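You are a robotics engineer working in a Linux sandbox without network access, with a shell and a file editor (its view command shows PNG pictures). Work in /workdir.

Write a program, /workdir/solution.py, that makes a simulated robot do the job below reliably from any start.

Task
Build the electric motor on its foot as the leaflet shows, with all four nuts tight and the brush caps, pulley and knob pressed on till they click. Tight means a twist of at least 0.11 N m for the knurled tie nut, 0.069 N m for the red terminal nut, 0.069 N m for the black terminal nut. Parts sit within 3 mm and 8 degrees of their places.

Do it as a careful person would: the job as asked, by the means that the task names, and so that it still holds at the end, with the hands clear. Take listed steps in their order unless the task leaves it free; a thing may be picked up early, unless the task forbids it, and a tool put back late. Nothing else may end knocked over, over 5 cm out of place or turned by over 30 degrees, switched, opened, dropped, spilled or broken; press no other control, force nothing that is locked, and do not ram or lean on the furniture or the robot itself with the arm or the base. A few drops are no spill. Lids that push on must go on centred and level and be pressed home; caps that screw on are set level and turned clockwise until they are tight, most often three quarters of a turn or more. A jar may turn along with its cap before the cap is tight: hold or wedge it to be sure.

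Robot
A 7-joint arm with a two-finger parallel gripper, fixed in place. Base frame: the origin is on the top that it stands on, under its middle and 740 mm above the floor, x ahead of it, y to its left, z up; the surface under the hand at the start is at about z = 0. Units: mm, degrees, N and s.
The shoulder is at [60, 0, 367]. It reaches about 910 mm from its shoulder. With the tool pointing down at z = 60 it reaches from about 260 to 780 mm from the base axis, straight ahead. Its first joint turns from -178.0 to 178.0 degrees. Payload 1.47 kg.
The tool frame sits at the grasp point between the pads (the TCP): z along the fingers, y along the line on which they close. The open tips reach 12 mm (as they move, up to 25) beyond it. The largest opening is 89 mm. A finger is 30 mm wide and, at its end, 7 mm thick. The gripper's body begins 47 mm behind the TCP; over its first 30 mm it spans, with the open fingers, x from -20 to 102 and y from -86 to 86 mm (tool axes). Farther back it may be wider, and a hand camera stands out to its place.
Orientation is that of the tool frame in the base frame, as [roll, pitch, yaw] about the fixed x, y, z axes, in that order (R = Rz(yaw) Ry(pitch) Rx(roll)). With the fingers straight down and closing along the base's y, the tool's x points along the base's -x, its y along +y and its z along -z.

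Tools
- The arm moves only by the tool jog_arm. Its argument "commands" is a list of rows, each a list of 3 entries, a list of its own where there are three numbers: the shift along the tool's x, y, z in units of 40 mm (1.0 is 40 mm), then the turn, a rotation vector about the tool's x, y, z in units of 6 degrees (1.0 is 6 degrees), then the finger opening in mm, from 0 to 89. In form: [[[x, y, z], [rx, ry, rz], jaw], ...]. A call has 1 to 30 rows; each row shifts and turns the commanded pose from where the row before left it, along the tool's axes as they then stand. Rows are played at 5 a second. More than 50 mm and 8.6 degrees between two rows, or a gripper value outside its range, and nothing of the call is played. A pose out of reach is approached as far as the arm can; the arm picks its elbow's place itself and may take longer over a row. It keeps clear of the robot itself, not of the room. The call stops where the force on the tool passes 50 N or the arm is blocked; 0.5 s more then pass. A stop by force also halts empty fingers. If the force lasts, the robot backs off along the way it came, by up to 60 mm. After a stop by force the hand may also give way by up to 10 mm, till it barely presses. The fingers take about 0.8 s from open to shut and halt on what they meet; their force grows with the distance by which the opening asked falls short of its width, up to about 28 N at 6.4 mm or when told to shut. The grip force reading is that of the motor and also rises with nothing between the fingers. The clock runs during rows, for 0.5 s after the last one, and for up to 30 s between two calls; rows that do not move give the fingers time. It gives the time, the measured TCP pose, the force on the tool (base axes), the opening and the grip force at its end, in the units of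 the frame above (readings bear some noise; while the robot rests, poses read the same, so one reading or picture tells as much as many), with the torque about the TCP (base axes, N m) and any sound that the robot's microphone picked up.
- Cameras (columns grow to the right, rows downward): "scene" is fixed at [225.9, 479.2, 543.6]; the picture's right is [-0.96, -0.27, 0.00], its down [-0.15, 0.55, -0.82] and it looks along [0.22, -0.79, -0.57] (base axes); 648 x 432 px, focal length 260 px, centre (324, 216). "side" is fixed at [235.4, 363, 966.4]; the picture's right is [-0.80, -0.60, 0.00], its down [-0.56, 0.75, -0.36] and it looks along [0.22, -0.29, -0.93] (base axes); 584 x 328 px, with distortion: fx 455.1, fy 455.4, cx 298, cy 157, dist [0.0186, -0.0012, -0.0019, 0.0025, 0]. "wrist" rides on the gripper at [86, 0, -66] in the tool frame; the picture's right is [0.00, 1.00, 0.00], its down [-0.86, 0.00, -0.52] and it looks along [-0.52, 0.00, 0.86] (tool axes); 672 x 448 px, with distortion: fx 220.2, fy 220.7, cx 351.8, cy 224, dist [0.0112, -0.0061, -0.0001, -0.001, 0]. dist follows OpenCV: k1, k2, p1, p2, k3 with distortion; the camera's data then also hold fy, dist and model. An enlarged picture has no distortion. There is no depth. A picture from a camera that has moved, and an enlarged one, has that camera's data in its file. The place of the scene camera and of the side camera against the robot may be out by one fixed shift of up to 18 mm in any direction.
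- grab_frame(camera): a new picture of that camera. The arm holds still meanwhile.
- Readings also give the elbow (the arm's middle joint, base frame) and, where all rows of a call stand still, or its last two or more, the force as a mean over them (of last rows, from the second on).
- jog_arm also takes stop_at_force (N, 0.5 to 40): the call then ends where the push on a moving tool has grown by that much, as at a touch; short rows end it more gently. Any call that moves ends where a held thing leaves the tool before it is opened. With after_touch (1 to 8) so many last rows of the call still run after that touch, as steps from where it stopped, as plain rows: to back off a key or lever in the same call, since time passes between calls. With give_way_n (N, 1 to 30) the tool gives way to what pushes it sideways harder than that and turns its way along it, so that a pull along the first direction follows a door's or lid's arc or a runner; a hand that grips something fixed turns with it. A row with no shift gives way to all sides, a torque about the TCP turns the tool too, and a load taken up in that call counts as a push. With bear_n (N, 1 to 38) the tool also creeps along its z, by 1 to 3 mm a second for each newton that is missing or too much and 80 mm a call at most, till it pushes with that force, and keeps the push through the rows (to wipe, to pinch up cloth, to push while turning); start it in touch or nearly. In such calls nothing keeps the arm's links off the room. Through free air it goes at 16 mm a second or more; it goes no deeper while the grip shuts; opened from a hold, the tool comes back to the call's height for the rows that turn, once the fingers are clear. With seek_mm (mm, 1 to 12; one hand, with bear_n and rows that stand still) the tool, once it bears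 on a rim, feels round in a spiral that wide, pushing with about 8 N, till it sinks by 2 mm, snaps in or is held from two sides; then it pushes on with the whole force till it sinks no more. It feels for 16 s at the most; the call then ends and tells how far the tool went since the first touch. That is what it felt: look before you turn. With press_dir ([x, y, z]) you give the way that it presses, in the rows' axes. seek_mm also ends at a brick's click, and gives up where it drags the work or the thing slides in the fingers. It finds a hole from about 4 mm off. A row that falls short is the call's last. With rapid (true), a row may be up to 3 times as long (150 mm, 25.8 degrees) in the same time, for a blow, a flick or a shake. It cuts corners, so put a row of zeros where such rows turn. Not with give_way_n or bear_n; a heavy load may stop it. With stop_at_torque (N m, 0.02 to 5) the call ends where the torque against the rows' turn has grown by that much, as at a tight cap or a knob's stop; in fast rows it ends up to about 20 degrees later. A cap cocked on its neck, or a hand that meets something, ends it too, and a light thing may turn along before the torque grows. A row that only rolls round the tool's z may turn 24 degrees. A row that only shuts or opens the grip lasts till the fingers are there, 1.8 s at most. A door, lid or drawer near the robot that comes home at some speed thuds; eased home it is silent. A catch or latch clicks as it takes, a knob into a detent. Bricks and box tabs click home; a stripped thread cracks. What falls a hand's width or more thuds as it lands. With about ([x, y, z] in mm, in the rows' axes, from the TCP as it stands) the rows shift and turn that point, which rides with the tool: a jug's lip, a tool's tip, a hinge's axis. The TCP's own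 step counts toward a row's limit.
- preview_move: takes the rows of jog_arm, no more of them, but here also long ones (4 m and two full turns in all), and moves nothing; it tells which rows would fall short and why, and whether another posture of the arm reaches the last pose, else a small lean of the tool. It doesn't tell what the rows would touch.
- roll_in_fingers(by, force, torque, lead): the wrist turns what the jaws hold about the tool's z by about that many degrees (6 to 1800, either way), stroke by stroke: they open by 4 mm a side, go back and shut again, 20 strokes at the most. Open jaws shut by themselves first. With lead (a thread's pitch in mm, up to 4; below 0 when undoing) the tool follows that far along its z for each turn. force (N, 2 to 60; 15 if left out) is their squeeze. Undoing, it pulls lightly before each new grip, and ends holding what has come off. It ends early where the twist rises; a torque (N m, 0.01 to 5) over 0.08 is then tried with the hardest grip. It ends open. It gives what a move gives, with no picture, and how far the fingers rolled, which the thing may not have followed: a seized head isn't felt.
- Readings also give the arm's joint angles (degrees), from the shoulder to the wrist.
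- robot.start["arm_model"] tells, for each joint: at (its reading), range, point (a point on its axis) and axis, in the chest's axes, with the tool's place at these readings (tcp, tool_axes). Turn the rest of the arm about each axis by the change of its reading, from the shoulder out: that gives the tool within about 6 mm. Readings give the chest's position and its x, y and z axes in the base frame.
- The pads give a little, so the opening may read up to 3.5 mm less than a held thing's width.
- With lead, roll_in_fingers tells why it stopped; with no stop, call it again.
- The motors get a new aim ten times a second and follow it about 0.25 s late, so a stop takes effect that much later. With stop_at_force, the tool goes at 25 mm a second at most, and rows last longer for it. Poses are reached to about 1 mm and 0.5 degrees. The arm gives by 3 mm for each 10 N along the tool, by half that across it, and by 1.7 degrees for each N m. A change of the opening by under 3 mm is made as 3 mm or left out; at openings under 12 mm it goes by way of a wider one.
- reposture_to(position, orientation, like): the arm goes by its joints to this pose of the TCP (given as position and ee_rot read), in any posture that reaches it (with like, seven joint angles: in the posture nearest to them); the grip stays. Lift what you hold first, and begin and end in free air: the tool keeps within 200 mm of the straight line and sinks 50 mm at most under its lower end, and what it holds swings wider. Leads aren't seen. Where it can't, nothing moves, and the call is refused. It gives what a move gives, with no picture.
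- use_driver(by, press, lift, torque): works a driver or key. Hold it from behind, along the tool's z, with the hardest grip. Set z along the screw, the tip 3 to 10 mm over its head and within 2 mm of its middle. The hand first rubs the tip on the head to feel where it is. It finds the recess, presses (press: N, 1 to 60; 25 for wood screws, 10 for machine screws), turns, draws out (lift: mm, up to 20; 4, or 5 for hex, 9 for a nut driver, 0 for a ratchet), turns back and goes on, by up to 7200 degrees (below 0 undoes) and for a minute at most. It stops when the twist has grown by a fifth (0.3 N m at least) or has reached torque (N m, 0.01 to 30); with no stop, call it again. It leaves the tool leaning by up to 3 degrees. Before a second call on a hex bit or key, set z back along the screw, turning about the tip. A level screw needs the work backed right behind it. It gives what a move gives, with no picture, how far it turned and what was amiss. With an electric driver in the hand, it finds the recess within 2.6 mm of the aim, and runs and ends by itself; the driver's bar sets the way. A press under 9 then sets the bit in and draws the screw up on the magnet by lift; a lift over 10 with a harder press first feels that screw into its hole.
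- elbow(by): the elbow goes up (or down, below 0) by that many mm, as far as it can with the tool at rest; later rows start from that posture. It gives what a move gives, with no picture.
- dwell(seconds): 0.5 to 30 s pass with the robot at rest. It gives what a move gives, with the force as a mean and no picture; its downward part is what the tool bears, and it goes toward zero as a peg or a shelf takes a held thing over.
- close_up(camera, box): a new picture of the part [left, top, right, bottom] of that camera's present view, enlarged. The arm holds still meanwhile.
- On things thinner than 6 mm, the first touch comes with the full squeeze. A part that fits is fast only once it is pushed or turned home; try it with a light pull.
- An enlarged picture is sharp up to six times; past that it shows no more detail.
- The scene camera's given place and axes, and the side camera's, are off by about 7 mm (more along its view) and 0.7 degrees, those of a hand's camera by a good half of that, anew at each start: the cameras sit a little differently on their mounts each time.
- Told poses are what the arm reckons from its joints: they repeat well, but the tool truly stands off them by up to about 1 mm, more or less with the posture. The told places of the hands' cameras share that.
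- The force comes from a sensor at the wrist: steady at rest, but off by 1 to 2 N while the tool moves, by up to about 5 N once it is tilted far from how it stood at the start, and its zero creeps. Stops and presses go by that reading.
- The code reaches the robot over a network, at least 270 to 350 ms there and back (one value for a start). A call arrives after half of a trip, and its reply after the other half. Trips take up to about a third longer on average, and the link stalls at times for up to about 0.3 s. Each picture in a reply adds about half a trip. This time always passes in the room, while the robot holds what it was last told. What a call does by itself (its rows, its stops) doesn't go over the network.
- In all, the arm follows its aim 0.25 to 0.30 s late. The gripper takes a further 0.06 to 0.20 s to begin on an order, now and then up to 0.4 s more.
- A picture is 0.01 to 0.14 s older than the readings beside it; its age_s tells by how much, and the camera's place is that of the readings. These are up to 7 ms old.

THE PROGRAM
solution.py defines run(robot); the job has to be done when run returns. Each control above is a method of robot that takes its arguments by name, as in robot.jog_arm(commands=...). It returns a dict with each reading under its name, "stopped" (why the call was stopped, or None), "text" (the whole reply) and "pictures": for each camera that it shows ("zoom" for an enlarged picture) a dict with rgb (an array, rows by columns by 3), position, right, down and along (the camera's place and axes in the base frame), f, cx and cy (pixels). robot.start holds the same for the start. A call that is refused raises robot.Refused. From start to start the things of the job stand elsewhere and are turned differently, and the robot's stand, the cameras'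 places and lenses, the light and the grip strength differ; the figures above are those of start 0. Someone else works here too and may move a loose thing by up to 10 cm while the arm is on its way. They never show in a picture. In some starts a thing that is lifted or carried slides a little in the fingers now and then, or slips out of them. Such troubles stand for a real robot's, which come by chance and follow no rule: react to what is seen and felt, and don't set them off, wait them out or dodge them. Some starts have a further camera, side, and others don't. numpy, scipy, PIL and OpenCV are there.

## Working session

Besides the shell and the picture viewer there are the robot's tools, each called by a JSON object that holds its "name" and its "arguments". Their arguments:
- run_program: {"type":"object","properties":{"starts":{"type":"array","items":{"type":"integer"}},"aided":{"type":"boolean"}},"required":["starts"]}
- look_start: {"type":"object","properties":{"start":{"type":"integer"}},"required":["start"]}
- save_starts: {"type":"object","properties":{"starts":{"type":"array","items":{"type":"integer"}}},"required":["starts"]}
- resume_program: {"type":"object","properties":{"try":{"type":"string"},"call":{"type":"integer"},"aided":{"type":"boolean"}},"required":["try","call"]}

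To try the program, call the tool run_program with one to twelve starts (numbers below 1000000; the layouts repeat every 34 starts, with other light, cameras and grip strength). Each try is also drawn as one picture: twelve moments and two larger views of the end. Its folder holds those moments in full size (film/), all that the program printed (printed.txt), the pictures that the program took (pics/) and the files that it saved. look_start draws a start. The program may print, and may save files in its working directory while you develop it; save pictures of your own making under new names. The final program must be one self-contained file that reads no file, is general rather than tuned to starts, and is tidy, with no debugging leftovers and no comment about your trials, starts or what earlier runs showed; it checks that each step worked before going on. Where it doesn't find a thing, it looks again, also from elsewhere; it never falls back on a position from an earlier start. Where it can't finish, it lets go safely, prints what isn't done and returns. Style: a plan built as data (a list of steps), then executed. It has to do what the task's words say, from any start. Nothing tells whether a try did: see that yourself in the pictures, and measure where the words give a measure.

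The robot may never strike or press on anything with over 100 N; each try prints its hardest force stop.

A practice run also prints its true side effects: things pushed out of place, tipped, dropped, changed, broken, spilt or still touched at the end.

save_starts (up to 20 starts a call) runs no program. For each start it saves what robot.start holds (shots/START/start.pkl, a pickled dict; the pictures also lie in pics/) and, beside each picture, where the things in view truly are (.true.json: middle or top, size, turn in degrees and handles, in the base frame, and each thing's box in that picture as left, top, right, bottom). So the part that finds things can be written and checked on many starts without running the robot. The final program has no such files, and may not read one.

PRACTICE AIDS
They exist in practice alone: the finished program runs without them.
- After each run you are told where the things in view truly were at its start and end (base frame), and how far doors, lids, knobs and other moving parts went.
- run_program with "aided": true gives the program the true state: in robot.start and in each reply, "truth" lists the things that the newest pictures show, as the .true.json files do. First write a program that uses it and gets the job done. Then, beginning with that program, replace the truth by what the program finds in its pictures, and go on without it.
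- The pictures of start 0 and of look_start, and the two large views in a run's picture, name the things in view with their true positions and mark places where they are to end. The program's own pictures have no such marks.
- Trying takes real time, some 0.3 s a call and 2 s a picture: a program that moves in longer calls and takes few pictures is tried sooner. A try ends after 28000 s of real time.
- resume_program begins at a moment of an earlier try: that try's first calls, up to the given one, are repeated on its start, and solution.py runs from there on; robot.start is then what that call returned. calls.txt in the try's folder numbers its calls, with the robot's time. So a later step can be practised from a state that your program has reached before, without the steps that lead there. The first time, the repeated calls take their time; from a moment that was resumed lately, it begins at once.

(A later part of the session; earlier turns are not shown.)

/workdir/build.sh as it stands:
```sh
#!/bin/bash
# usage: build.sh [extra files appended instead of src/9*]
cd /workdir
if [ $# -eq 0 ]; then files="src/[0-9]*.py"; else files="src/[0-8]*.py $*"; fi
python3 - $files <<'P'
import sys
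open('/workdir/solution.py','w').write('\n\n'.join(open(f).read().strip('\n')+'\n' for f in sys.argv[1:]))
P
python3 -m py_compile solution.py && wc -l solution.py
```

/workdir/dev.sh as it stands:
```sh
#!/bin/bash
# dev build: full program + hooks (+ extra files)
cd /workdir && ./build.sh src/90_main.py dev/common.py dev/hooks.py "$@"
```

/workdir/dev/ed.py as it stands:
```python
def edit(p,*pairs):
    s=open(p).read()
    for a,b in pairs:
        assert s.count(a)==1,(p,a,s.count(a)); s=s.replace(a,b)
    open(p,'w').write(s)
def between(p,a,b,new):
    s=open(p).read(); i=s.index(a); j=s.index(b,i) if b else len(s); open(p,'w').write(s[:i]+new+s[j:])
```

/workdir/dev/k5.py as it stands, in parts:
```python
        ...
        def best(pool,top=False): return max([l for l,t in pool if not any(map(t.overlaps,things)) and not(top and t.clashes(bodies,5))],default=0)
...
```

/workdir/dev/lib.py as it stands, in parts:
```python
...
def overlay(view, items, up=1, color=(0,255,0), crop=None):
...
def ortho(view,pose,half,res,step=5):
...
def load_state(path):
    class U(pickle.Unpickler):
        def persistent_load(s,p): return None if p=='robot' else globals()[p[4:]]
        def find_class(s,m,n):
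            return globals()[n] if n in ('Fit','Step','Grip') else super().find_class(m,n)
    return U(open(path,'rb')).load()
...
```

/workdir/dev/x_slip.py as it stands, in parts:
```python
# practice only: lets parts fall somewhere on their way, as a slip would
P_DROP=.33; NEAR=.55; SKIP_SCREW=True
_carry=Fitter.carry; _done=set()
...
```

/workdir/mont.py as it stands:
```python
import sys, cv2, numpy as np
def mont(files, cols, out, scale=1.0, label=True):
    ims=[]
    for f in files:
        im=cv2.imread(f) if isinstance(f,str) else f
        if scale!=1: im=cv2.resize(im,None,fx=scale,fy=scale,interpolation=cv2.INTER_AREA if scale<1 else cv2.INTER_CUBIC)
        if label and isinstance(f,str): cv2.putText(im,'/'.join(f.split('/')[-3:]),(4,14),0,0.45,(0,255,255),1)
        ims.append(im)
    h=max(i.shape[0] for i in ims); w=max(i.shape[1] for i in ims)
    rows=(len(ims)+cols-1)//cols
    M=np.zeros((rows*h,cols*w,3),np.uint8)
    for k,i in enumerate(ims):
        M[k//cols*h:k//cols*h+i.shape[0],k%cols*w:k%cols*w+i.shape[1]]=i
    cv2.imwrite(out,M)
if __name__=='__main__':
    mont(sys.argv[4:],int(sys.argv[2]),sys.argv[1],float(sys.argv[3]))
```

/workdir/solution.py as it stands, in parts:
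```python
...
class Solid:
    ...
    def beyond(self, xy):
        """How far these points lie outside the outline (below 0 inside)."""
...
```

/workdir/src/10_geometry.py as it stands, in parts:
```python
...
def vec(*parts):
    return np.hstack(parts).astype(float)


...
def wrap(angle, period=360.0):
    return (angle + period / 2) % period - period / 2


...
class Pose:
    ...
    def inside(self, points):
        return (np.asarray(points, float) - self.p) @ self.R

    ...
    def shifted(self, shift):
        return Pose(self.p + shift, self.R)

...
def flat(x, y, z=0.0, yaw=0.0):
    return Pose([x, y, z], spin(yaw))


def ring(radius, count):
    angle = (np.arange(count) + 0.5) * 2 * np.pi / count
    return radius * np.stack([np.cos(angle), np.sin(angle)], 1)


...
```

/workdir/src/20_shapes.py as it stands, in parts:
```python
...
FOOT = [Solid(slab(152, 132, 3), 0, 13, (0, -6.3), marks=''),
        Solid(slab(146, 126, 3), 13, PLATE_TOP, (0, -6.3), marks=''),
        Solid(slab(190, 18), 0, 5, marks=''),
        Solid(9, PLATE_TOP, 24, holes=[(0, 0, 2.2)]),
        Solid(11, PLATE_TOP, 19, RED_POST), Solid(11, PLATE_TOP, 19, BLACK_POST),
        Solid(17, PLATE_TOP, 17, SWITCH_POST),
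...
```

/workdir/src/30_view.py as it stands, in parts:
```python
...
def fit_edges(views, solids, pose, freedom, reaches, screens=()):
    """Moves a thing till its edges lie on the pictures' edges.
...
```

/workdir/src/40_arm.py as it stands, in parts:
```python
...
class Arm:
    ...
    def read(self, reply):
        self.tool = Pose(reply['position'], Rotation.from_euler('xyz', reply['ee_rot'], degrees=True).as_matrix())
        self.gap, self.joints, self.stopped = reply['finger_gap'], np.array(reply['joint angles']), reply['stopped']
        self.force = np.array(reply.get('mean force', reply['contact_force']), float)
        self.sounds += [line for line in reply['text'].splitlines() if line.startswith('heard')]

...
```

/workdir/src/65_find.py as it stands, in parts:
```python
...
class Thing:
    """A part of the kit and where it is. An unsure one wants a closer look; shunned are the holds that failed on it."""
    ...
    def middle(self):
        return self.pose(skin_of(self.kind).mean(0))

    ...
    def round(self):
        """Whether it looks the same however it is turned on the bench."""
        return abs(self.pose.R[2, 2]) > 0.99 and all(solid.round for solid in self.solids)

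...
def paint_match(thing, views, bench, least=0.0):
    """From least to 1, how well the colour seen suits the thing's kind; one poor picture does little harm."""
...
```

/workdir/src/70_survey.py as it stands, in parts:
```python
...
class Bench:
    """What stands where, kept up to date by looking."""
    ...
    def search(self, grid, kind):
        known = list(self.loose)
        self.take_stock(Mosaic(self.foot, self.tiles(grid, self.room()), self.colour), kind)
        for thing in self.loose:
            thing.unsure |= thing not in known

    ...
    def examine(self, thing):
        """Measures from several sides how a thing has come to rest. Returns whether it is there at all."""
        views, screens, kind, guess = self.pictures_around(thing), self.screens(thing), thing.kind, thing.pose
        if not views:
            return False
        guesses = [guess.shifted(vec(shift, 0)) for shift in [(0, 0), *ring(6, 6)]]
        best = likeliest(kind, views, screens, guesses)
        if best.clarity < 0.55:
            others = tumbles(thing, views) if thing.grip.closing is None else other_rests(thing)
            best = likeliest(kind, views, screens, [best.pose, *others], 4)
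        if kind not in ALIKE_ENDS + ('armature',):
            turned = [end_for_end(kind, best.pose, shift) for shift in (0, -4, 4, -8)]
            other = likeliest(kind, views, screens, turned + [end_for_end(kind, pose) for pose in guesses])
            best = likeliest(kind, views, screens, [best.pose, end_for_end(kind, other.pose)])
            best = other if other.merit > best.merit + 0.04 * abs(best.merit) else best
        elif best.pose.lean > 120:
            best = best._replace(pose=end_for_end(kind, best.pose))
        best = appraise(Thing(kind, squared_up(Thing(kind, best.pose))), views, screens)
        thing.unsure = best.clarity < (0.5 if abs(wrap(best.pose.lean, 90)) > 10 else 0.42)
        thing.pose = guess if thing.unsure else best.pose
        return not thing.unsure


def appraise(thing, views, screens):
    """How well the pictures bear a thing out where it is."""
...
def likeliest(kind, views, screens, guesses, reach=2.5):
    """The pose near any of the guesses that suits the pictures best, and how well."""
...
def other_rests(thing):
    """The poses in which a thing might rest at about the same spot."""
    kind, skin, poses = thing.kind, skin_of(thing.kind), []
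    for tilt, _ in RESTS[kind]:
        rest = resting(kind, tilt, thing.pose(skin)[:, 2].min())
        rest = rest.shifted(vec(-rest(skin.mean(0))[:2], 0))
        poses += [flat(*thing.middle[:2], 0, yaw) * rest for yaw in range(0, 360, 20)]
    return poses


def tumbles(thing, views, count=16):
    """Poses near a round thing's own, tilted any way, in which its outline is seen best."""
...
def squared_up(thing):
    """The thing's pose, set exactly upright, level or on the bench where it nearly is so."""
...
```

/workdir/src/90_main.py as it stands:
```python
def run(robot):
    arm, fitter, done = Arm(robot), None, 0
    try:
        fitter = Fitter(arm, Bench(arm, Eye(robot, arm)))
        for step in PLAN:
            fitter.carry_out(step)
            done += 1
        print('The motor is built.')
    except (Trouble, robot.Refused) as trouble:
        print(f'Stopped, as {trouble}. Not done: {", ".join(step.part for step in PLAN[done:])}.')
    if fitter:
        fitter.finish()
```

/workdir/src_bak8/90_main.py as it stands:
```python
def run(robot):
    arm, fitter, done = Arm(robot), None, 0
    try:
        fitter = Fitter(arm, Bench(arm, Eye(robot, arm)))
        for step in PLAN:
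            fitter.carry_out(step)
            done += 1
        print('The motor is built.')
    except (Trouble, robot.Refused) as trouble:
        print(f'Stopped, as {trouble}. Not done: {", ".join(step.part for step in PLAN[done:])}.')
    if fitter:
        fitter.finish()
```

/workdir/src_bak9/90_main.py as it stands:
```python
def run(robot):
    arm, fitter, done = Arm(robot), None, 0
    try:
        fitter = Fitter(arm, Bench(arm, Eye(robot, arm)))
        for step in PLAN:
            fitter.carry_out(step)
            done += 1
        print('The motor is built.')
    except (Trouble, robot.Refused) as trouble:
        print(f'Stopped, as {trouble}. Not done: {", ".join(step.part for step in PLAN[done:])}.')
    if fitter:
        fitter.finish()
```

{"name": "run_program", "arguments": {"starts": [224,258]}}

```text
start 224: the program ran to its end; ended at 2428 s after 995 calls; force stops 0; side effects: none; picture: runs/067_start224/film.png
truly, at the start (base frame, mm): steel spacer middle [3.0, 475.0, 6.0], turned 75.0 degrees; brass spacer middle [200.0, 167.0, 8.0], turned -76.0 degrees; steel spacer middle [314.0, 223.0, 6.0], turned -33.0 degrees; brass spacer middle [454.0, 171.0, 8.0], turned 57.0 degrees; field core middle [224.0, 307.0, 9.0], turned -160.0 degrees; field coil middle [60.0, 253.0, 22.0], turned -100.0 degrees; motor armature middle [340.0, 419.0, 18.0], turned -2.0 degrees; brush plate middle [544.0, 228.0, 15.0], turned 37.0 degrees; copper switch wheel middle [314.0, 423.0, 6.0], turned 86.0 degrees; knurled tie nut middle [429.0, 76.0, 5.0], turned 160.0 degrees; knurled tie nut middle [538.0, 50.0, 5.0], turned -166.0 degrees; brush cap middle [650.0, 377.0, 8.0], turned 35.0 degrees; brush cap middle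 [651.0, 435.0, 8.0], turned -26.0 degrees; teal motor pulley middle [323.0, 160.0, 7.0], turned -171.0 degrees; cream switch knob middle [245.0, 163.0, 7.0], turned 34.0 degrees; red terminal nut middle [416.0, 161.0, 6.0], turned -94.0 degrees
truly, at the end (base frame, mm): steel spacer middle [443.0, 297.0, 20.0], turned 15.0 degrees; brass spacer middle [442.0, 296.0, 52.0], turned -57.0 degrees; steel spacer middle [358.0, 297.0, 20.0], turned -34.0 degrees; brass spacer middle [358.0, 297.0, 52.0], turned 87.0 degrees; field core middle [400.0, 309.0, 35.0], turned 0.0 degrees; field coil middle [400.0, 338.0, 36.0], turned 180.0 degrees; motor armature middle [400.0, 297.0, 59.0], turned -20.0 degrees; brush plate middle [400.0, 297.0, 65.0], turned 0.0 degrees; copper switch wheel middle [448.0, 244.0, 23.0], turned 116.0 degrees; knurled tie nut middle [358.0, 297.0, 68.0], turned 172.0 degrees; knurled tie nut middle [442.0, 297.0, 68.0], turned -155.0 degrees; brush cap middle [401.0, 309.0, 75.0], turned 96.0 degrees; brush cap middle [401.0, 284.0, 75.0], turned 24.0 degrees; teal motor pulley middle [400.0, 297.0, 99.0], turned -160.0 degrees; cream switch knob middle [448.0, 245.0, 36.0], turned 15.0 degrees; red terminal nut middle [342.0, 245.0, 25.0], turned -70.0 degrees
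The motor is built.

start 258: the program ran to its end; ended at 1733 s after 951 calls; force stops 0; side effects: none; picture: runs/067_start258/film.png
truly, at the start (base frame, mm): steel spacer middle [3.0, 475.0, 6.0], turned 75.0 degrees; brass spacer middle [200.0, 167.0, 8.0], turned -76.0 degrees; steel spacer middle [314.0, 223.0, 6.0], turned -33.0 degrees; brass spacer middle [454.0, 171.0, 8.0], turned 57.0 degrees; field core middle [224.0, 307.0, 9.0], turned -160.0 degrees; field coil middle [60.0, 253.0, 22.0], turned -100.0 degrees; motor armature middle [340.0, 419.0, 18.0], turned -2.0 degrees; brush plate middle [544.0, 228.0, 15.0], turned 37.0 degrees; copper switch wheel middle [314.0, 423.0, 6.0], turned 86.0 degrees; knurled tie nut middle [429.0, 76.0, 5.0], turned 160.0 degrees; knurled tie nut middle [538.0, 50.0, 5.0], turned -166.0 degrees; brush cap middle [650.0, 377.0, 8.0], turned 35.0 degrees; brush cap middle [651.0, 435.0, 8.0], turned -26.0 degrees; teal motor pulley middle [323.0, 160.0, 7.0], turned -171.0 degrees; cream switch knob middle [245.0, 163.0, 7.0], turned 34.0 degrees; red terminal nut middle [416.0, 161.0, 6.0], turned -94.0 degrees
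truly, at the end (base frame, mm): steel spacer middle [206.0, 474.0, 7.0], turned 121.0 degrees; brass spacer middle [200.0, 167.0, 8.0], turned -76.0 degrees; steel spacer middle [358.0, 297.0, 20.0], turned -23.0 degrees; brass spacer middle [454.0, 171.0, 8.0], turned 57.0 degrees; field core middle [224.0, 307.0, 9.0], turned -160.0 degrees; field coil middle [60.0, 253.0, 22.0], turned -100.0 degrees; motor armature middle [340.0, 419.0, 18.0], turned -2.0 degrees; brush plate middle [544.0, 228.0, 15.0], turned 37.0 degrees; carbon brush middle [157.0, 408.0, 16.0], turned -10.0 degrees; carbon brush middle [194.0, 402.0, 16.0], turned -10.0 degrees; copper switch wheel middle [314.0, 423.0, 6.0], turned 86.0 degrees; knurled tie nut middle [429.0, 76.0, 5.0], turned 160.0 degrees; knurled tie nut middle [538.0, 50.0, 5.0], turned -166.0 degrees; brush cap middle [650.0, 377.0, 8.0], turned 35.0 degrees; brush cap middle [651.0, 435.0, 8.0], turned -26.0 degrees; teal motor pulley middle [323.0, 160.0, 7.0], turned -171.0 degrees
The steel spacer: a move ended early (the held thing left the tool).
The steel spacer: it is not to be seen.
The steel spacer: there is no room to take it.
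The steel spacer: it is not where it was.
The steel spacer: it is not where it was.
The steel spacer: it is not where it was.
The steel spacer: it is not where it was.
The steel spacer: it is not where it was.
The steel spacer: it is not where it was.
The steel spacer: it is not where it was.
The steel spacer: it is not where it was.
The steel spacer: it is not where it was.
Stopped, as the steel spacer could not be fitted. Not done: steel spacer, field core, brass spacer, brass spacer, field coil, armature, brush plate, tie nut, tie nut, carbon brush, carbon brush, brush cap, brush cap, pulley, black nut, red nut, switch wheel, switch knob.
```

```bash
cd /workdir; grep -E "STEP|TROUBLE|EXAMINE|grip |stock|bear_n|fit pick" runs/067_start258/trace.txt | grep -v "grip none" | sed -n '5,44p' | cut -c1-190
```

```text
#101 t171   fit pick o002 sup 0.76 n 90 d [-0.43 -0.45  0.  ] [0. 0. 0.]
#114 t202 STEP 1 steel spacer sounds 
#114 t202   grip steel spacer at [-397.  178.    0.] tilt 0 lean 0 world 0 twist 3 margin 12 touch 10.0 play 14
#118 t210   fit pick o005 sup 0.77 n 133 d [-0.56  0.5   0.  ] [0. 0. 0.]
#122 t217   fit pick o006 sup 0.83 n 107 d [-0.05 -0.37  0.  ] [0. 0. 0.]
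#125 t224 TROUBLE a move ended early (the held thing left the tool) in hindrance swing travel [-127.  135.  160.] 6.5 the held thing left the tool; the commanded pose is now the measured one
#143 t251 stock missing [] low [('armature', [-61.0, 80.0, 18.0], 90), ('steel spacer', [-85.0, 12.0, 7.0], 90)]
#155 t276   EXAMINE steel spacer False o009 views 3 clarity 0.2 at [-85.09  12.06   6.82] lean 90.0 was [-85.09  12.06   6.82] 90.0 paint 0.82
#171 t310 stock missing [] low [('armature', [-61.0, 80.0, 18.0], 90), ('steel spacer', [85.0, 11.0, 7.0], 90)]
#183 t335   EXAMINE steel spacer False o012 views 3 clarity 0.26 at [85.24 11.25  6.82] lean 90.0 was [85.24 11.25  6.82] 90.0 paint 0.72
#259 t452 stock missing [] low [('armature', [-61.0, 80.0, 18.0], 90), ('steel spacer', [-200.0, 185.0, 7.0], 90)]
#271 t477   EXAMINE steel spacer False o015 views 3 clarity 0.26 at [-199.84  185.1     6.82] lean 90.0 was [-199.84  185.1     6.82] 90.0 paint 0.93
#287 t506 stock missing [] low [('armature', [-61.0, 80.0, 18.0], 90), ('steel spacer', [-190.0, 183.0, 7.0], 90)]
#299 t529   EXAMINE steel spacer False o018 views 3 clarity 0.11 at [-189.83  183.07    6.82] lean 90.0 was [-189.83  183.07    6.82] 90.0 paint 0.96
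#315 t560 stock missing [] low [('armature', [-61.0, 80.0, 18.0], 90), ('steel spacer', [-94.0, 6.0, 7.0], 90)]
#327 t587   EXAMINE steel spacer False o021 views 3 clarity 0.15 at [-94.28   5.77   6.82] lean 90.0 was [-94.28   5.77   6.82] 90.0 paint 0.85
#399 t696 stock missing [] low [('armature', [-61.0, 80.0, 18.0], 90), ('steel spacer', [86.0, 10.0, 10.0], 85)]
#411 t745   EXAMINE steel spacer False o024 views 3 clarity 0.21 at [86.11  9.5  10.2 ] lean 85.17 was [86.11  9.5  10.2 ] 85.17 paint 0.52
#427 t777 stock missing [] low [('armature', [-61.0, 80.0, 18.0], 90), ('steel spacer', [-122.0, -10.0, 0.0], 0)]
#439 t800   EXAMINE steel spacer False o027 views 3 clarity 0.0 at [-122.02   -9.92    0.  ] lean 0.0 was [-122.02   -9.92    0.  ] 0.0 paint 0.69
#455 t832 stock missing [] low [('armature', [-61.0, 80.0, 18.0], 90), ('steel spacer', [101.0, -92.0, 0.0], 0)]
#467 t856   EXAMINE steel spacer False o030 views 3 clarity 0.15 at [100.76 -92.01   0.  ] lean 0.0 was [100.76 -92.01   0.  ] 0.0 paint 0.27
#483 t887 stock missing [] low [('armature', [-61.0, 80.0, 18.0], 90), ('steel spacer', [-85.0, -11.0, 7.0], 90)]
#495 t911   EXAMINE steel spacer False o033 views 3 clarity 0.25 at [-85.1  -10.96   6.82] lean 90.0 was [-85.1  -10.96   6.82] 90.0 paint 0.59
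#495 t911 TROUBLE it is not to be seen in locate set_part carry_out [-99. -23.  63.] 40.3 None
#513 t947 stock missing [] low [('armature', [-61.0, 80.0, 18.0], 90), ('steel spacer', [105.0, -75.0, 0.0], 0)]
#525 t971   EXAMINE steel spacer False o036 views 3 clarity 0.17 at [105.17 -74.58   0.  ] lean 0.0 was [105.17 -74.58   0.  ] 0.0 paint 0.0
#541 t1004 stock missing [] low [('armature', [-61.0, 80.0, 18.0], 90), ('steel spacer', [-132.0, 49.0, 0.0], 0)]
#553 t1027   EXAMINE steel spacer False o039 views 3 clarity 0.0 at [-131.51   49.15    0.  ] lean 0.0 was [-131.51   49.15    0.  ] 0.0 paint 0.77
#629 t1139 stock missing [] low [('armature', [-61.0, 80.0, 18.0], 90), ('steel spacer', [-39.0, 5.0, 32.0], 90)]
#641 t1187   EXAMINE steel spacer True o042 views 3 clarity 0.65 at [-42.35  -0.46  14.08] lean 0.0 was [-39.15   4.84  32.09] 90.1 paint 0.45
#641 t1187 TROUBLE there is no room to take it in choose_slide slide_out set_part [-42.  -0.  94.] 40.3 None
#659 t1223 stock missing [] low [('armature', [-61.0, 80.0, 18.0], 90), ('steel spacer', [-42.0, -0.0, 14.0], 0)]
#671 t1246   EXAMINE steel spacer True o045 views 3 clarity 0.81 at [-42.48   0.06  13.19] lean 0.0 was [-42.35  -0.46  14.08] 0.0 paint 0.36
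#671 t1246   grip steel spacer at [-42.   0.  13.] tilt 0 lean 0 world 0 twist -73 margin 0 touch 10.0 play 14
#675 t1254   fit pick o046 sup 0.0 n 0 d [0. 0. 0.] [0. 0. 0.]
#675 t1254 TROUBLE it is not where it was in pick set_part carry_out [-33.  -6.  75.] 27.7 None
#693 t1280 stock missing [] low [('armature', [-61.0, 80.0, 18.0], 90), ('steel spacer', [-42.0, 0.0, 13.0], 0)]
#705 t1303   EXAMINE steel spacer True o049 views 3 clarity 0.84 at [-42.48   0.06  13.19] lean 0.0 was [-42.48   0.06  13.19] 0.0 paint 0.39
#705 t1303   grip steel spacer at [-42.   0.  13.] tilt 0 lean 0 world 0 twist -73 margin 0 touch 10.0 play 14
```

```bash
cd /workdir && python3 mont.py v/m.png 3 0.7 runs/067_start258/o/01[3-8]*.jpg
```

```text
(no output)
```

View /workdir/v/m.png

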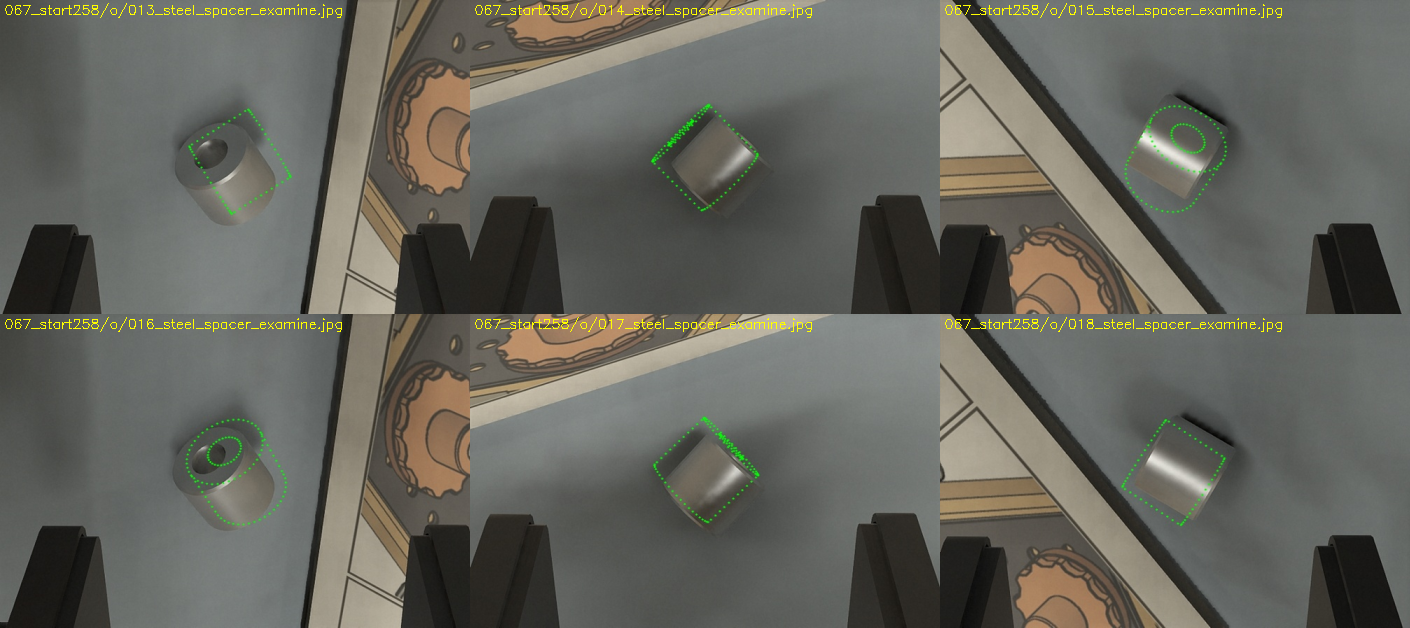

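```bash
cd /workdir && cat > dev/n9.py <<'E'
exec(open('/workdir/dev/lib.py').read())
ims=[]
for e in (15,18):
    d=load_state(f'runs/067_start258/examine_{e:03d}.pkl'); V,sc=d['views'],d['screens']; kind='steel spacer'; t=Thing(kind,d['guess']); foot=d['foot']
    guesses=[t.pose.shifted(vec(s,0)) for s in [(0,0),*ring(6,6)]]
    b1=likeliest(kind,V,sc,guesses); b2=likeliest(kind,V,sc,[b1.pose,*tumbles(t,V)],4)
    tr_=Thing(kind,d['guess']); tr_.pose=tr_.pose.shifted(np.array([206,474,6.9])-tr_.middle)
    b3=likeliest(kind,V,sc,other_rests(tr_),4); b4=likeliest(kind,V,sc,other_rests(t),4)
    for n,b in (('first',b1),('tumbles',b2),('truth',b3),('rests',b4)):
        th=Thing(kind,squared_up(Thing(kind,b.pose))); a=appraise(th,V,sc)
        own=[appraise(Thing(kind,fit_edges([v],th.solids,th.pose,[1.5,1.5,0,0,0,0],(2.5,1.5,1,.6),sc).pose),[v],sc).clarity for v in V]
        print(e,n,'merit %.0f clar %.2f sq %.2f'%(b.merit,b.clarity,a.clarity),foot.inside(Thing(kind,b.pose).middle),round(b.pose.lean),[round(appraise(th,[v],sc).clarity,2) for v in V],np.round(own,2),'support %.2f'%fit_edges(V,th.solids,th.pose,[1,1,1,2,2,2],(1.5,1),sc).support)
    ims.append(np.hstack([overlay(v,[(b3.pose,t.solids)],1,crop=(tr_.middle,150)) for v in V]))
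cv2.imwrite('v/m.png',np.vstack(ims))
E
python3 dev/n9.py
```

```text
15 first merit -72 clar 0.32 sq 0.33 [-196.6   177.27    5.03] 86 [np.float64(0.4), np.float64(0.45), np.float64(0.12)] [0.42 0.42 0.2 ] support 0.44
15 tumbles merit -75 clar 0.33 sq 0.33 [-195.78  179.18   16.14] 43 [np.float64(0.09), np.float64(0.21), np.float64(0.66)] [0.13 0.21 0.67] support 0.40
15 truth merit 878 clar 0.62 sq 0.61 [-194.81  177.37    6.83] 92 [np.float64(0.65), np.float64(0.53), np.float64(0.65)] [0.66 0.52 0.66] support 0.90
15 rests merit 877 clar 0.61 sq 0.61 [-194.81  177.37    6.83] 92 [np.float64(0.65), np.float64(0.53), np.float64(0.65)] [0.66 0.52 0.66] support 0.90
18 first merit 87 clar 0.38 sq 0.30 [-196.24  179.53    6.6 ] 87 [np.float64(0.16), np.float64(0.42), np.float64(0.3)] [0.23 0.43 0.61] support 0.53
18 tumbles merit -32 clar 0.34 sq 0.34 [-195.31  179.34   16.02] 137 [np.float64(0.1), np.float64(0.24), np.float64(0.67)] [0.12 0.24 0.68] support 0.30
18 truth merit 784 clar 0.59 sq 0.50 [-195.    177.43    7.36] 93 [np.float64(0.47), np.float64(0.48), np.float64(0.61)] [0.65 0.49 0.61] support 0.89
18 rests merit 790 clar 0.59 sq 0.51 [-195.    177.43    7.37] 93 [np.float64(0.48), np.float64(0.48), np.float64(0.6)] [0.66 0.49 0.61] support 0.89
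```

View /workdir/v/m.png

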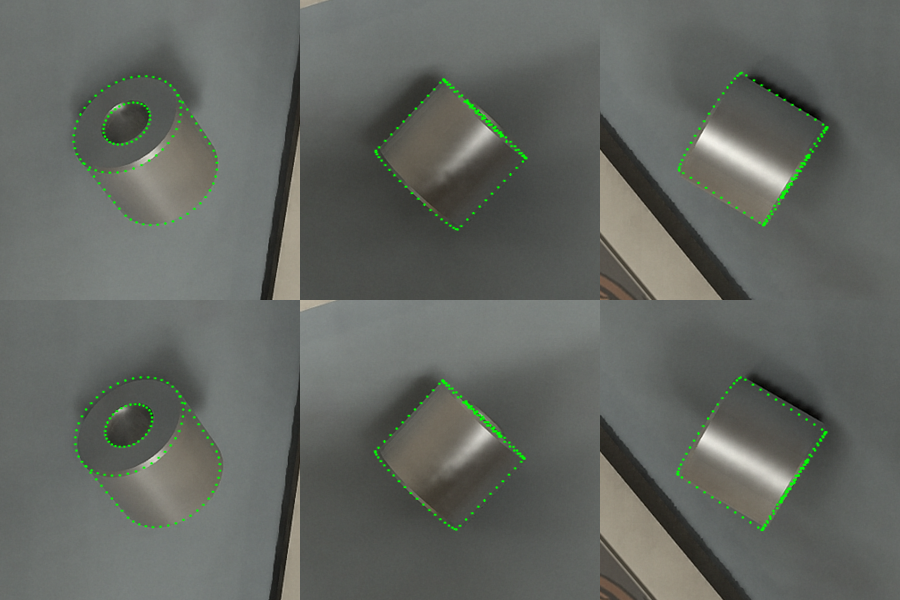

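```bash
cd /workdir && python3 - <<'E'
exec(open('/workdir/dev/ed.py').read())
edit('src/70_survey.py',
("""            others = tumbles(thing, views) if thing.grip.closing is None else other_rests(thing)
""","""            others = other_rests(thing) + (tumbles(thing, views) if thing.grip.closing is None else [])
"""),
("""        best = appraise(Thing(kind, squared_up(Thing(kind, best.pose))), views, screens)
        thing.unsure = best.clarity < (0.5 if abs(wrap(best.pose.lean, 90)) > 10 else 0.42)
        thing.pose = guess if thing.unsure else best.pose
""","""        seen = Thing(kind, squared_up(Thing(kind, best.pose)))
        aslant, others = abs(wrap(seen.pose.lean, 90)) > 10, set(self.loose + self.built) - {thing}
        mistaken = any(np.linalg.norm(other.middle - seen.middle) < 4 for other in others)
        thing.unsure = mistaken or appraise(seen, views, screens).clarity < (0.5 if aslant else 0.42)
        thing.pose = guess if thing.unsure else seen.pose
"""),
("""        poses += [flat(*thing.middle[:2], 0, yaw) * rest for yaw in range(0, 360, 20)]
""","""        yaws = (0,) if Thing(kind, rest).round else range(0, 360, 20)
        poses += [flat(*thing.middle[:2], 0, yaw) * rest for yaw in yaws]
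"""))
E
cat > dev/n10.py <<'E'
exec(open('/workdir/dev/lib.py').read())
import re,time
if sys.argv[1]=='0':
    f=load_state('runs/067_start224/state_18.pkl')['f']; T=f.bench.built+f.bench.loose
    print('nearest middles',sorted((round(float(np.linalg.norm(a.middle-b.middle)),1),a.kind,b.kind) for i,a in enumerate(T) for b in T[:i])[:4],flush=True)
cases=[]
for tr in sorted(glob.glob('/workdir/runs/06[1-7]*/trace.txt'))[::-1]:
    run=tr.split('/')[-2]; n=0
    for l in open(tr):
        m=re.search(r'EXAMINE (.*?) (True|False) o(\d+) views \d clarity ([\d.]+)',l)
        if m and float(m[4])<.55 and m[1] not in('carbon brush','armature'):
            n+=1
            if n<=9: cases.append((run,m))
for run,m in cases[int(sys.argv[1])::2]:
    d=load_state(f'/workdir/runs/{run}/examine_{m[3]}.pkl'); t=Thing(d['thing'].kind,d['guess']); V=d['views']; sc=d['screens']
    b=Bench.__new__(Bench); b.loose=b.built=[]; b.pictures_around=lambda t:V; b.screens=lambda t:sc; t0=time.time()
    r=b.examine(t)
    if str(r)!=m[2] or r and np.linalg.norm(t.middle-Thing(t.kind,d['thing'].pose).middle)>2: print(run[:3],run[9:],m[3],t.kind[:10].ljust(10),m[2][0],m[4],'->',r,'%.2f'%appraise(t,V,sc).clarity,d['foot'].inside(t.middle).round().astype(int),round(t.pose.lean),'paint %.2f'%paint_match(t,V,d['colour']),'%.0fs'%(time.time()-t0),flush=True)
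print('end',len(cases))
E
(OMP_NUM_THREADS=1 timeout 550 python3 dev/n10.py 0 > v/a.txt 2>&1 & OMP_NUM_THREADS=1 timeout 550 python3 dev/n10.py 1 > v/b.txt 2>&1; wait); cat v/a.txt v/b.txt | cut -c1-200
```

```text
nearest middles [(4.1, 'brush cap', 'carbon brush'), (4.1, 'brush cap', 'carbon brush'), (14.0, 'brush plate', 'armature'), (14.2, 'carbon brush', 'brush plate')]
067 258 009 steel spac F 0.2 -> True 0.44 [-85   4   5] 90 paint 0.34 10s
067 258 015 steel spac F 0.26 -> True 0.61 [-195  177    7] 90 paint 0.87 5s
061 214 021 brass spac F 0.29 -> True 0.48 [85  1 13] 90 paint 0.37 9s
061 212 160 brush cap  T 0.44 -> False 0.21 [ 0 13 73] 0 paint 0.00 10s
061 210 014 steel spac T 0.47 -> False 0.15 [-83 -75   6] 0 paint 0.78 6s
061 209 097 brush cap  T 0.47 -> False 0.21 [-85  17   7] 90 paint 0.85 13s
061 209 105 brush cap  T 0.47 -> False 0.18 [-9 68 16] 116 paint 0.51 15s
end 94
067 258 018 steel spac F 0.11 -> True 0.51 [-195  177    7] 90 paint 0.86 6s
061 213 098 tie nut    T 0.45 -> False 0.32 [82  1 15] 90 paint 0.16 14s
061 209 080 brush cap  T 0.42 -> False 0.20 [-86   6   7] 90 paint 0.50 13s
061 209 093 brush cap  T 0.46 -> True 0.45 [85  4 14] 90 paint 0.61 13s
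061 208 020 steel spac T 0.45 -> False 0.11 [126 -22   6] 0 paint 0.31 8s
end 94
```

```bash
cd /workdir && python3 - <<'E'
exec(open('/workdir/dev/lib.py').read())
rows=[]
for run,e,x in (('067_start258',9,-85),('061_start214',21,85)):
    d=load_state(f'runs/{run}/examine_{e:03d}.pkl'); V,foot=d['views'],d['foot']
    rows.append(np.hstack([overlay(v,[(foot,FOOT[:3])],1,crop=(foot([x,0,5]),200)) for v in V]+[cv2.resize(ortho(V[1],foot*flat(x,0,5),(16,16),.08),(400,400))]))
cv2.imwrite('v/m.png',np.vstack(rows))
E
grep -n "FOOT\[" src/*.py | cut -c1-150
```

```text
src/50_foot.py:11:    patches = [(FOOT[0], (0, 0.3, 0.5)), (FOOT[1], (-0.5, 0.08, 0.03)), (FOOT[3], (0.1, 0.2, 0.8)),
src/50_foot.py:12:               (FOOT[4], (0, 0.9, 0.1)), (FOOT[6], (-0.2, 0.5, 0.25))]
src/50_foot.py:67:    clear = ~hidden(centres, view.eye, [(foot, FOOT[3:])] + view.screens + list(screens), 2.0)
src/65_find.py:195:        on_bench = marked & ~(Room.cover(FOOT[0].corners) | Room.cover(FOOT[2].corners))[window]
src/65_find.py:255:    spots = foot(with_z(spots[FOOT[0].beyond(spots) > 15], 0))Traceback (most recent call last):
  File "<stdin>", line 5, in <module>
  File "<string>", line 9, in overlay
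  File "/workdir/src/30_view.py", line 61, in edges
    points, ways = np.vstack([edge[0] for edge in found]), np.vstack([edge[1] for edge in found])
                   ~~~~~~~~~^^^^^^^^^^^^^^^^^^^^^^^^^^^^^
    return _nx.concatenate(arrs, 0, dtype=dtype, casting=casting)
           ~~~~~~~~~~~~~~~^^^^^^^^^^^^^^^^^^^^^^^^^^^^^^^^^^^^^^^
ValueError: need at least one array to concatenate
```

View /workdir/v/m.png

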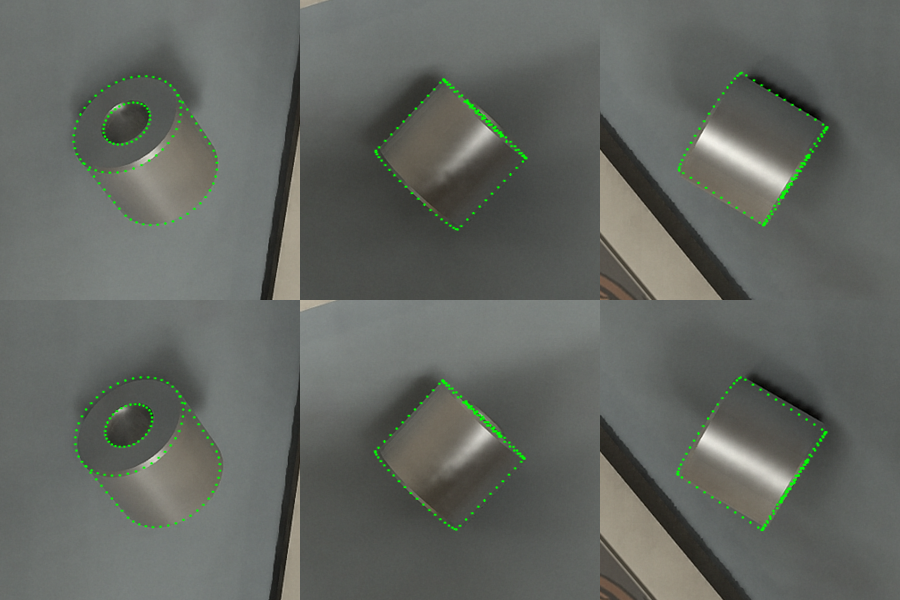

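```bash
cd /workdir && python3 - <<'E'
exec(open('/workdir/dev/lib.py').read())
rows=[]
for run,e,x in (('067_start258',9,-85),('061_start214',21,85)):
    d=load_state(f'runs/{run}/examine_{e:03d}.pkl'); V,foot=d['views'],d['foot']
    rows.append(np.hstack([overlay(v,[],1,crop=(foot([x,0,5]),200)) for v in V]+[cv2.resize(ortho(V[1],foot*flat(x,0,3),(16,16),.08),(400,400))]))
cv2.imwrite('v/m2.png',np.vstack(rows))
E
```

```text
(no output)
```

View /workdir/v/m2.png

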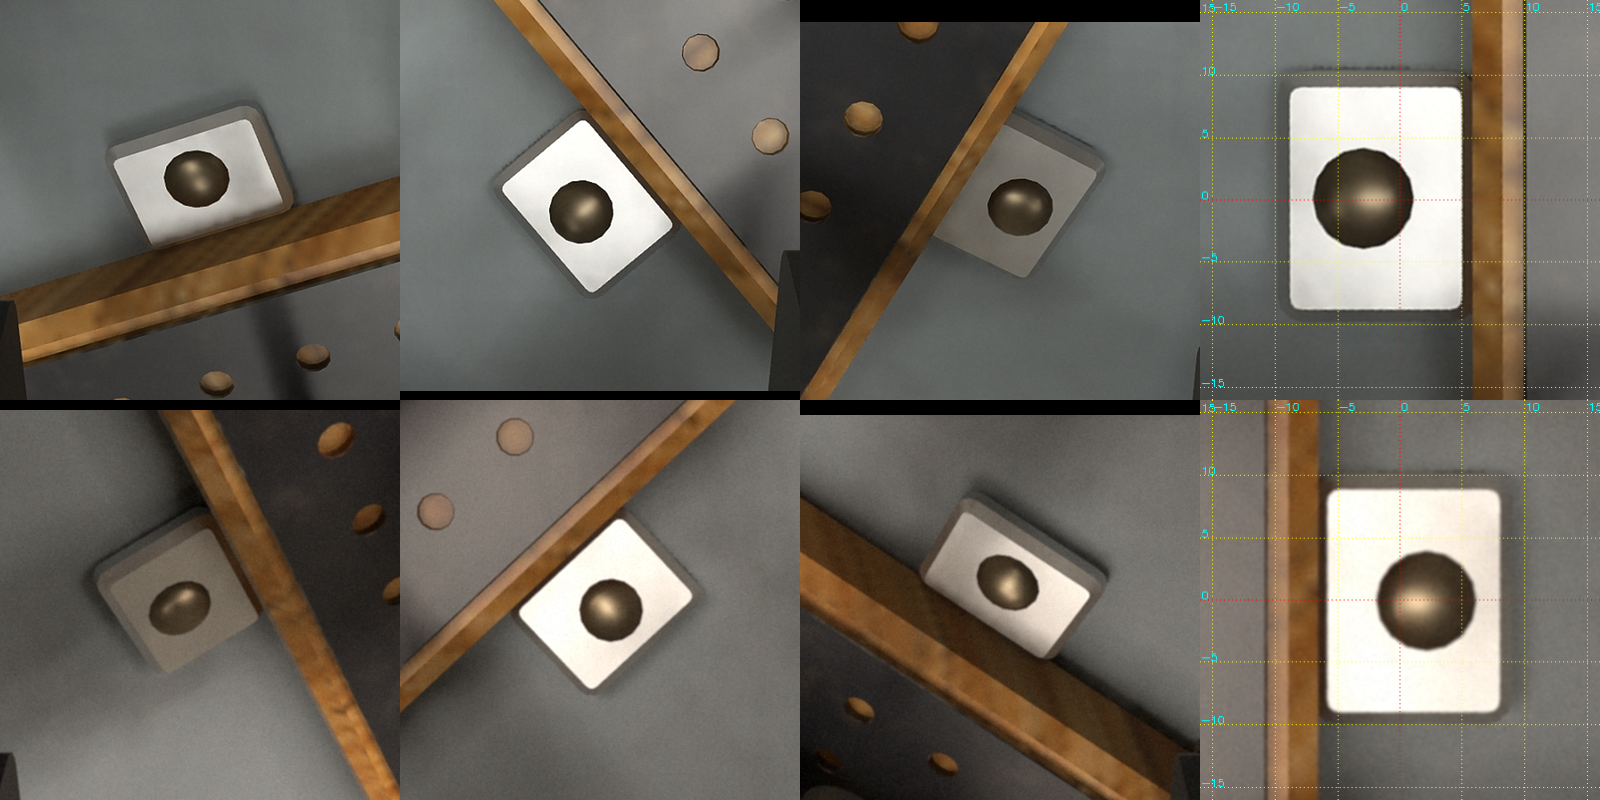

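```bash
cd /workdir && python3 - <<'E'
exec(open('/workdir/dev/ed.py').read())
edit('src/70_survey.py',
("""        aslant, others = abs(wrap(seen.pose.lean, 90)) > 10, set(self.loose + self.built) - {thing}
        mistaken = any(np.linalg.norm(other.middle - seen.middle) < 4 for other in others)
        thing.unsure = mistaken or appraise(seen, views, screens).clarity < (0.5 if aslant else 0.42)
        thing.pose = guess if thing.unsure else seen.pose
        return not thing.unsure
""","""        thing.unsure = not self.credible(thing, seen, appraise(seen, views, screens).clarity)
        thing.pose = guess if thing.unsure else seen.pose
        return not thing.unsure

    def credible(self, thing, seen, clarity):
        \"\"\"Whether what is seen is this thing and no other. Stray edges pass for one aslant or lying on a foot's tab.\"\"\"
        others = [other for other in self.loose + self.built
                  if other is not thing and (thing.kind, other.kind) != ('brush cap', 'carbon brush')]
        if any(np.linalg.norm(other.middle - seen.middle) < 4 for other in others):
            return False
        lean, off_tabs = seen.pose.lean, FOOT[2].beyond(self.foot.inside(seen.middle)[None, :2])[0] > 3
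        return clarity > (0.42 if lean < 10 or abs(wrap(lean, 90)) < 10 and off_tabs else 0.5)
"""))
E
sed -i 's/b.loose=b.built=\[\];/b.loose=b.built=[]; b.foot=d["foot"];/' dev/n10.py
sed -i 's/^P_DROP=.33; NEAR=.55/Fitter.TRIES=6; P_DROP=.3; NEAR=.25/' dev/x_slip.py
./build.sh; awk 'length>120' solution.py
(OMP_NUM_THREADS=1 timeout 550 python3 dev/n10.py 0 > v/a.txt 2>&1 & OMP_NUM_THREADS=1 timeout 550 python3 dev/n10.py 1 > v/b.txt 2>&1; wait); cat v/a.txt v/b.txt | cut -c1-120
```

```text
2253 solution.py
nearest middles [(4.1, 'brush cap', 'carbon brush'), (4.1, 'brush cap', 'carbon brush'), (14.0, 'brush plate', 'armature
067 258 015 steel spac F 0.26 -> True 0.61 [-195  177    7] 90 paint 0.87 5s
061 212 160 brush cap  T 0.44 -> False 0.21 [ 0 13 73] 0 paint 0.00 10s
061 210 014 steel spac T 0.47 -> False 0.15 [-83 -75   6] 0 paint 0.78 6s
061 209 097 brush cap  T 0.47 -> False 0.21 [-85  17   7] 90 paint 0.85 12s
061 209 105 brush cap  T 0.47 -> False 0.18 [-9 68 16] 116 paint 0.51 15s
end 94
067 258 018 steel spac F 0.11 -> True 0.51 [-195  177    7] 90 paint 0.86 5s
062 217 031 brass spac T 0.43 -> False 0.16 [-85   4  15] 91 paint 0.74 8s
061 213 098 tie nut    T 0.45 -> False 0.32 [82  1 15] 90 paint 0.16 14s
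061 209 080 brush cap  T 0.42 -> False 0.20 [-86   6   7] 90 paint 0.50 13s
061 209 093 brush cap  T 0.46 -> False 0.21 [87  4 12] 90 paint 0.62 12s
061 208 020 steel spac T 0.45 -> False 0.11 [126 -22   6] 0 paint 0.31 7s
end 94
```

```bash
cd /workdir && rm -rf src_bak10 && cp -r src src_bak10 && ./dev.sh dev/x_slip.py
```

```text
2392 solution.py
```

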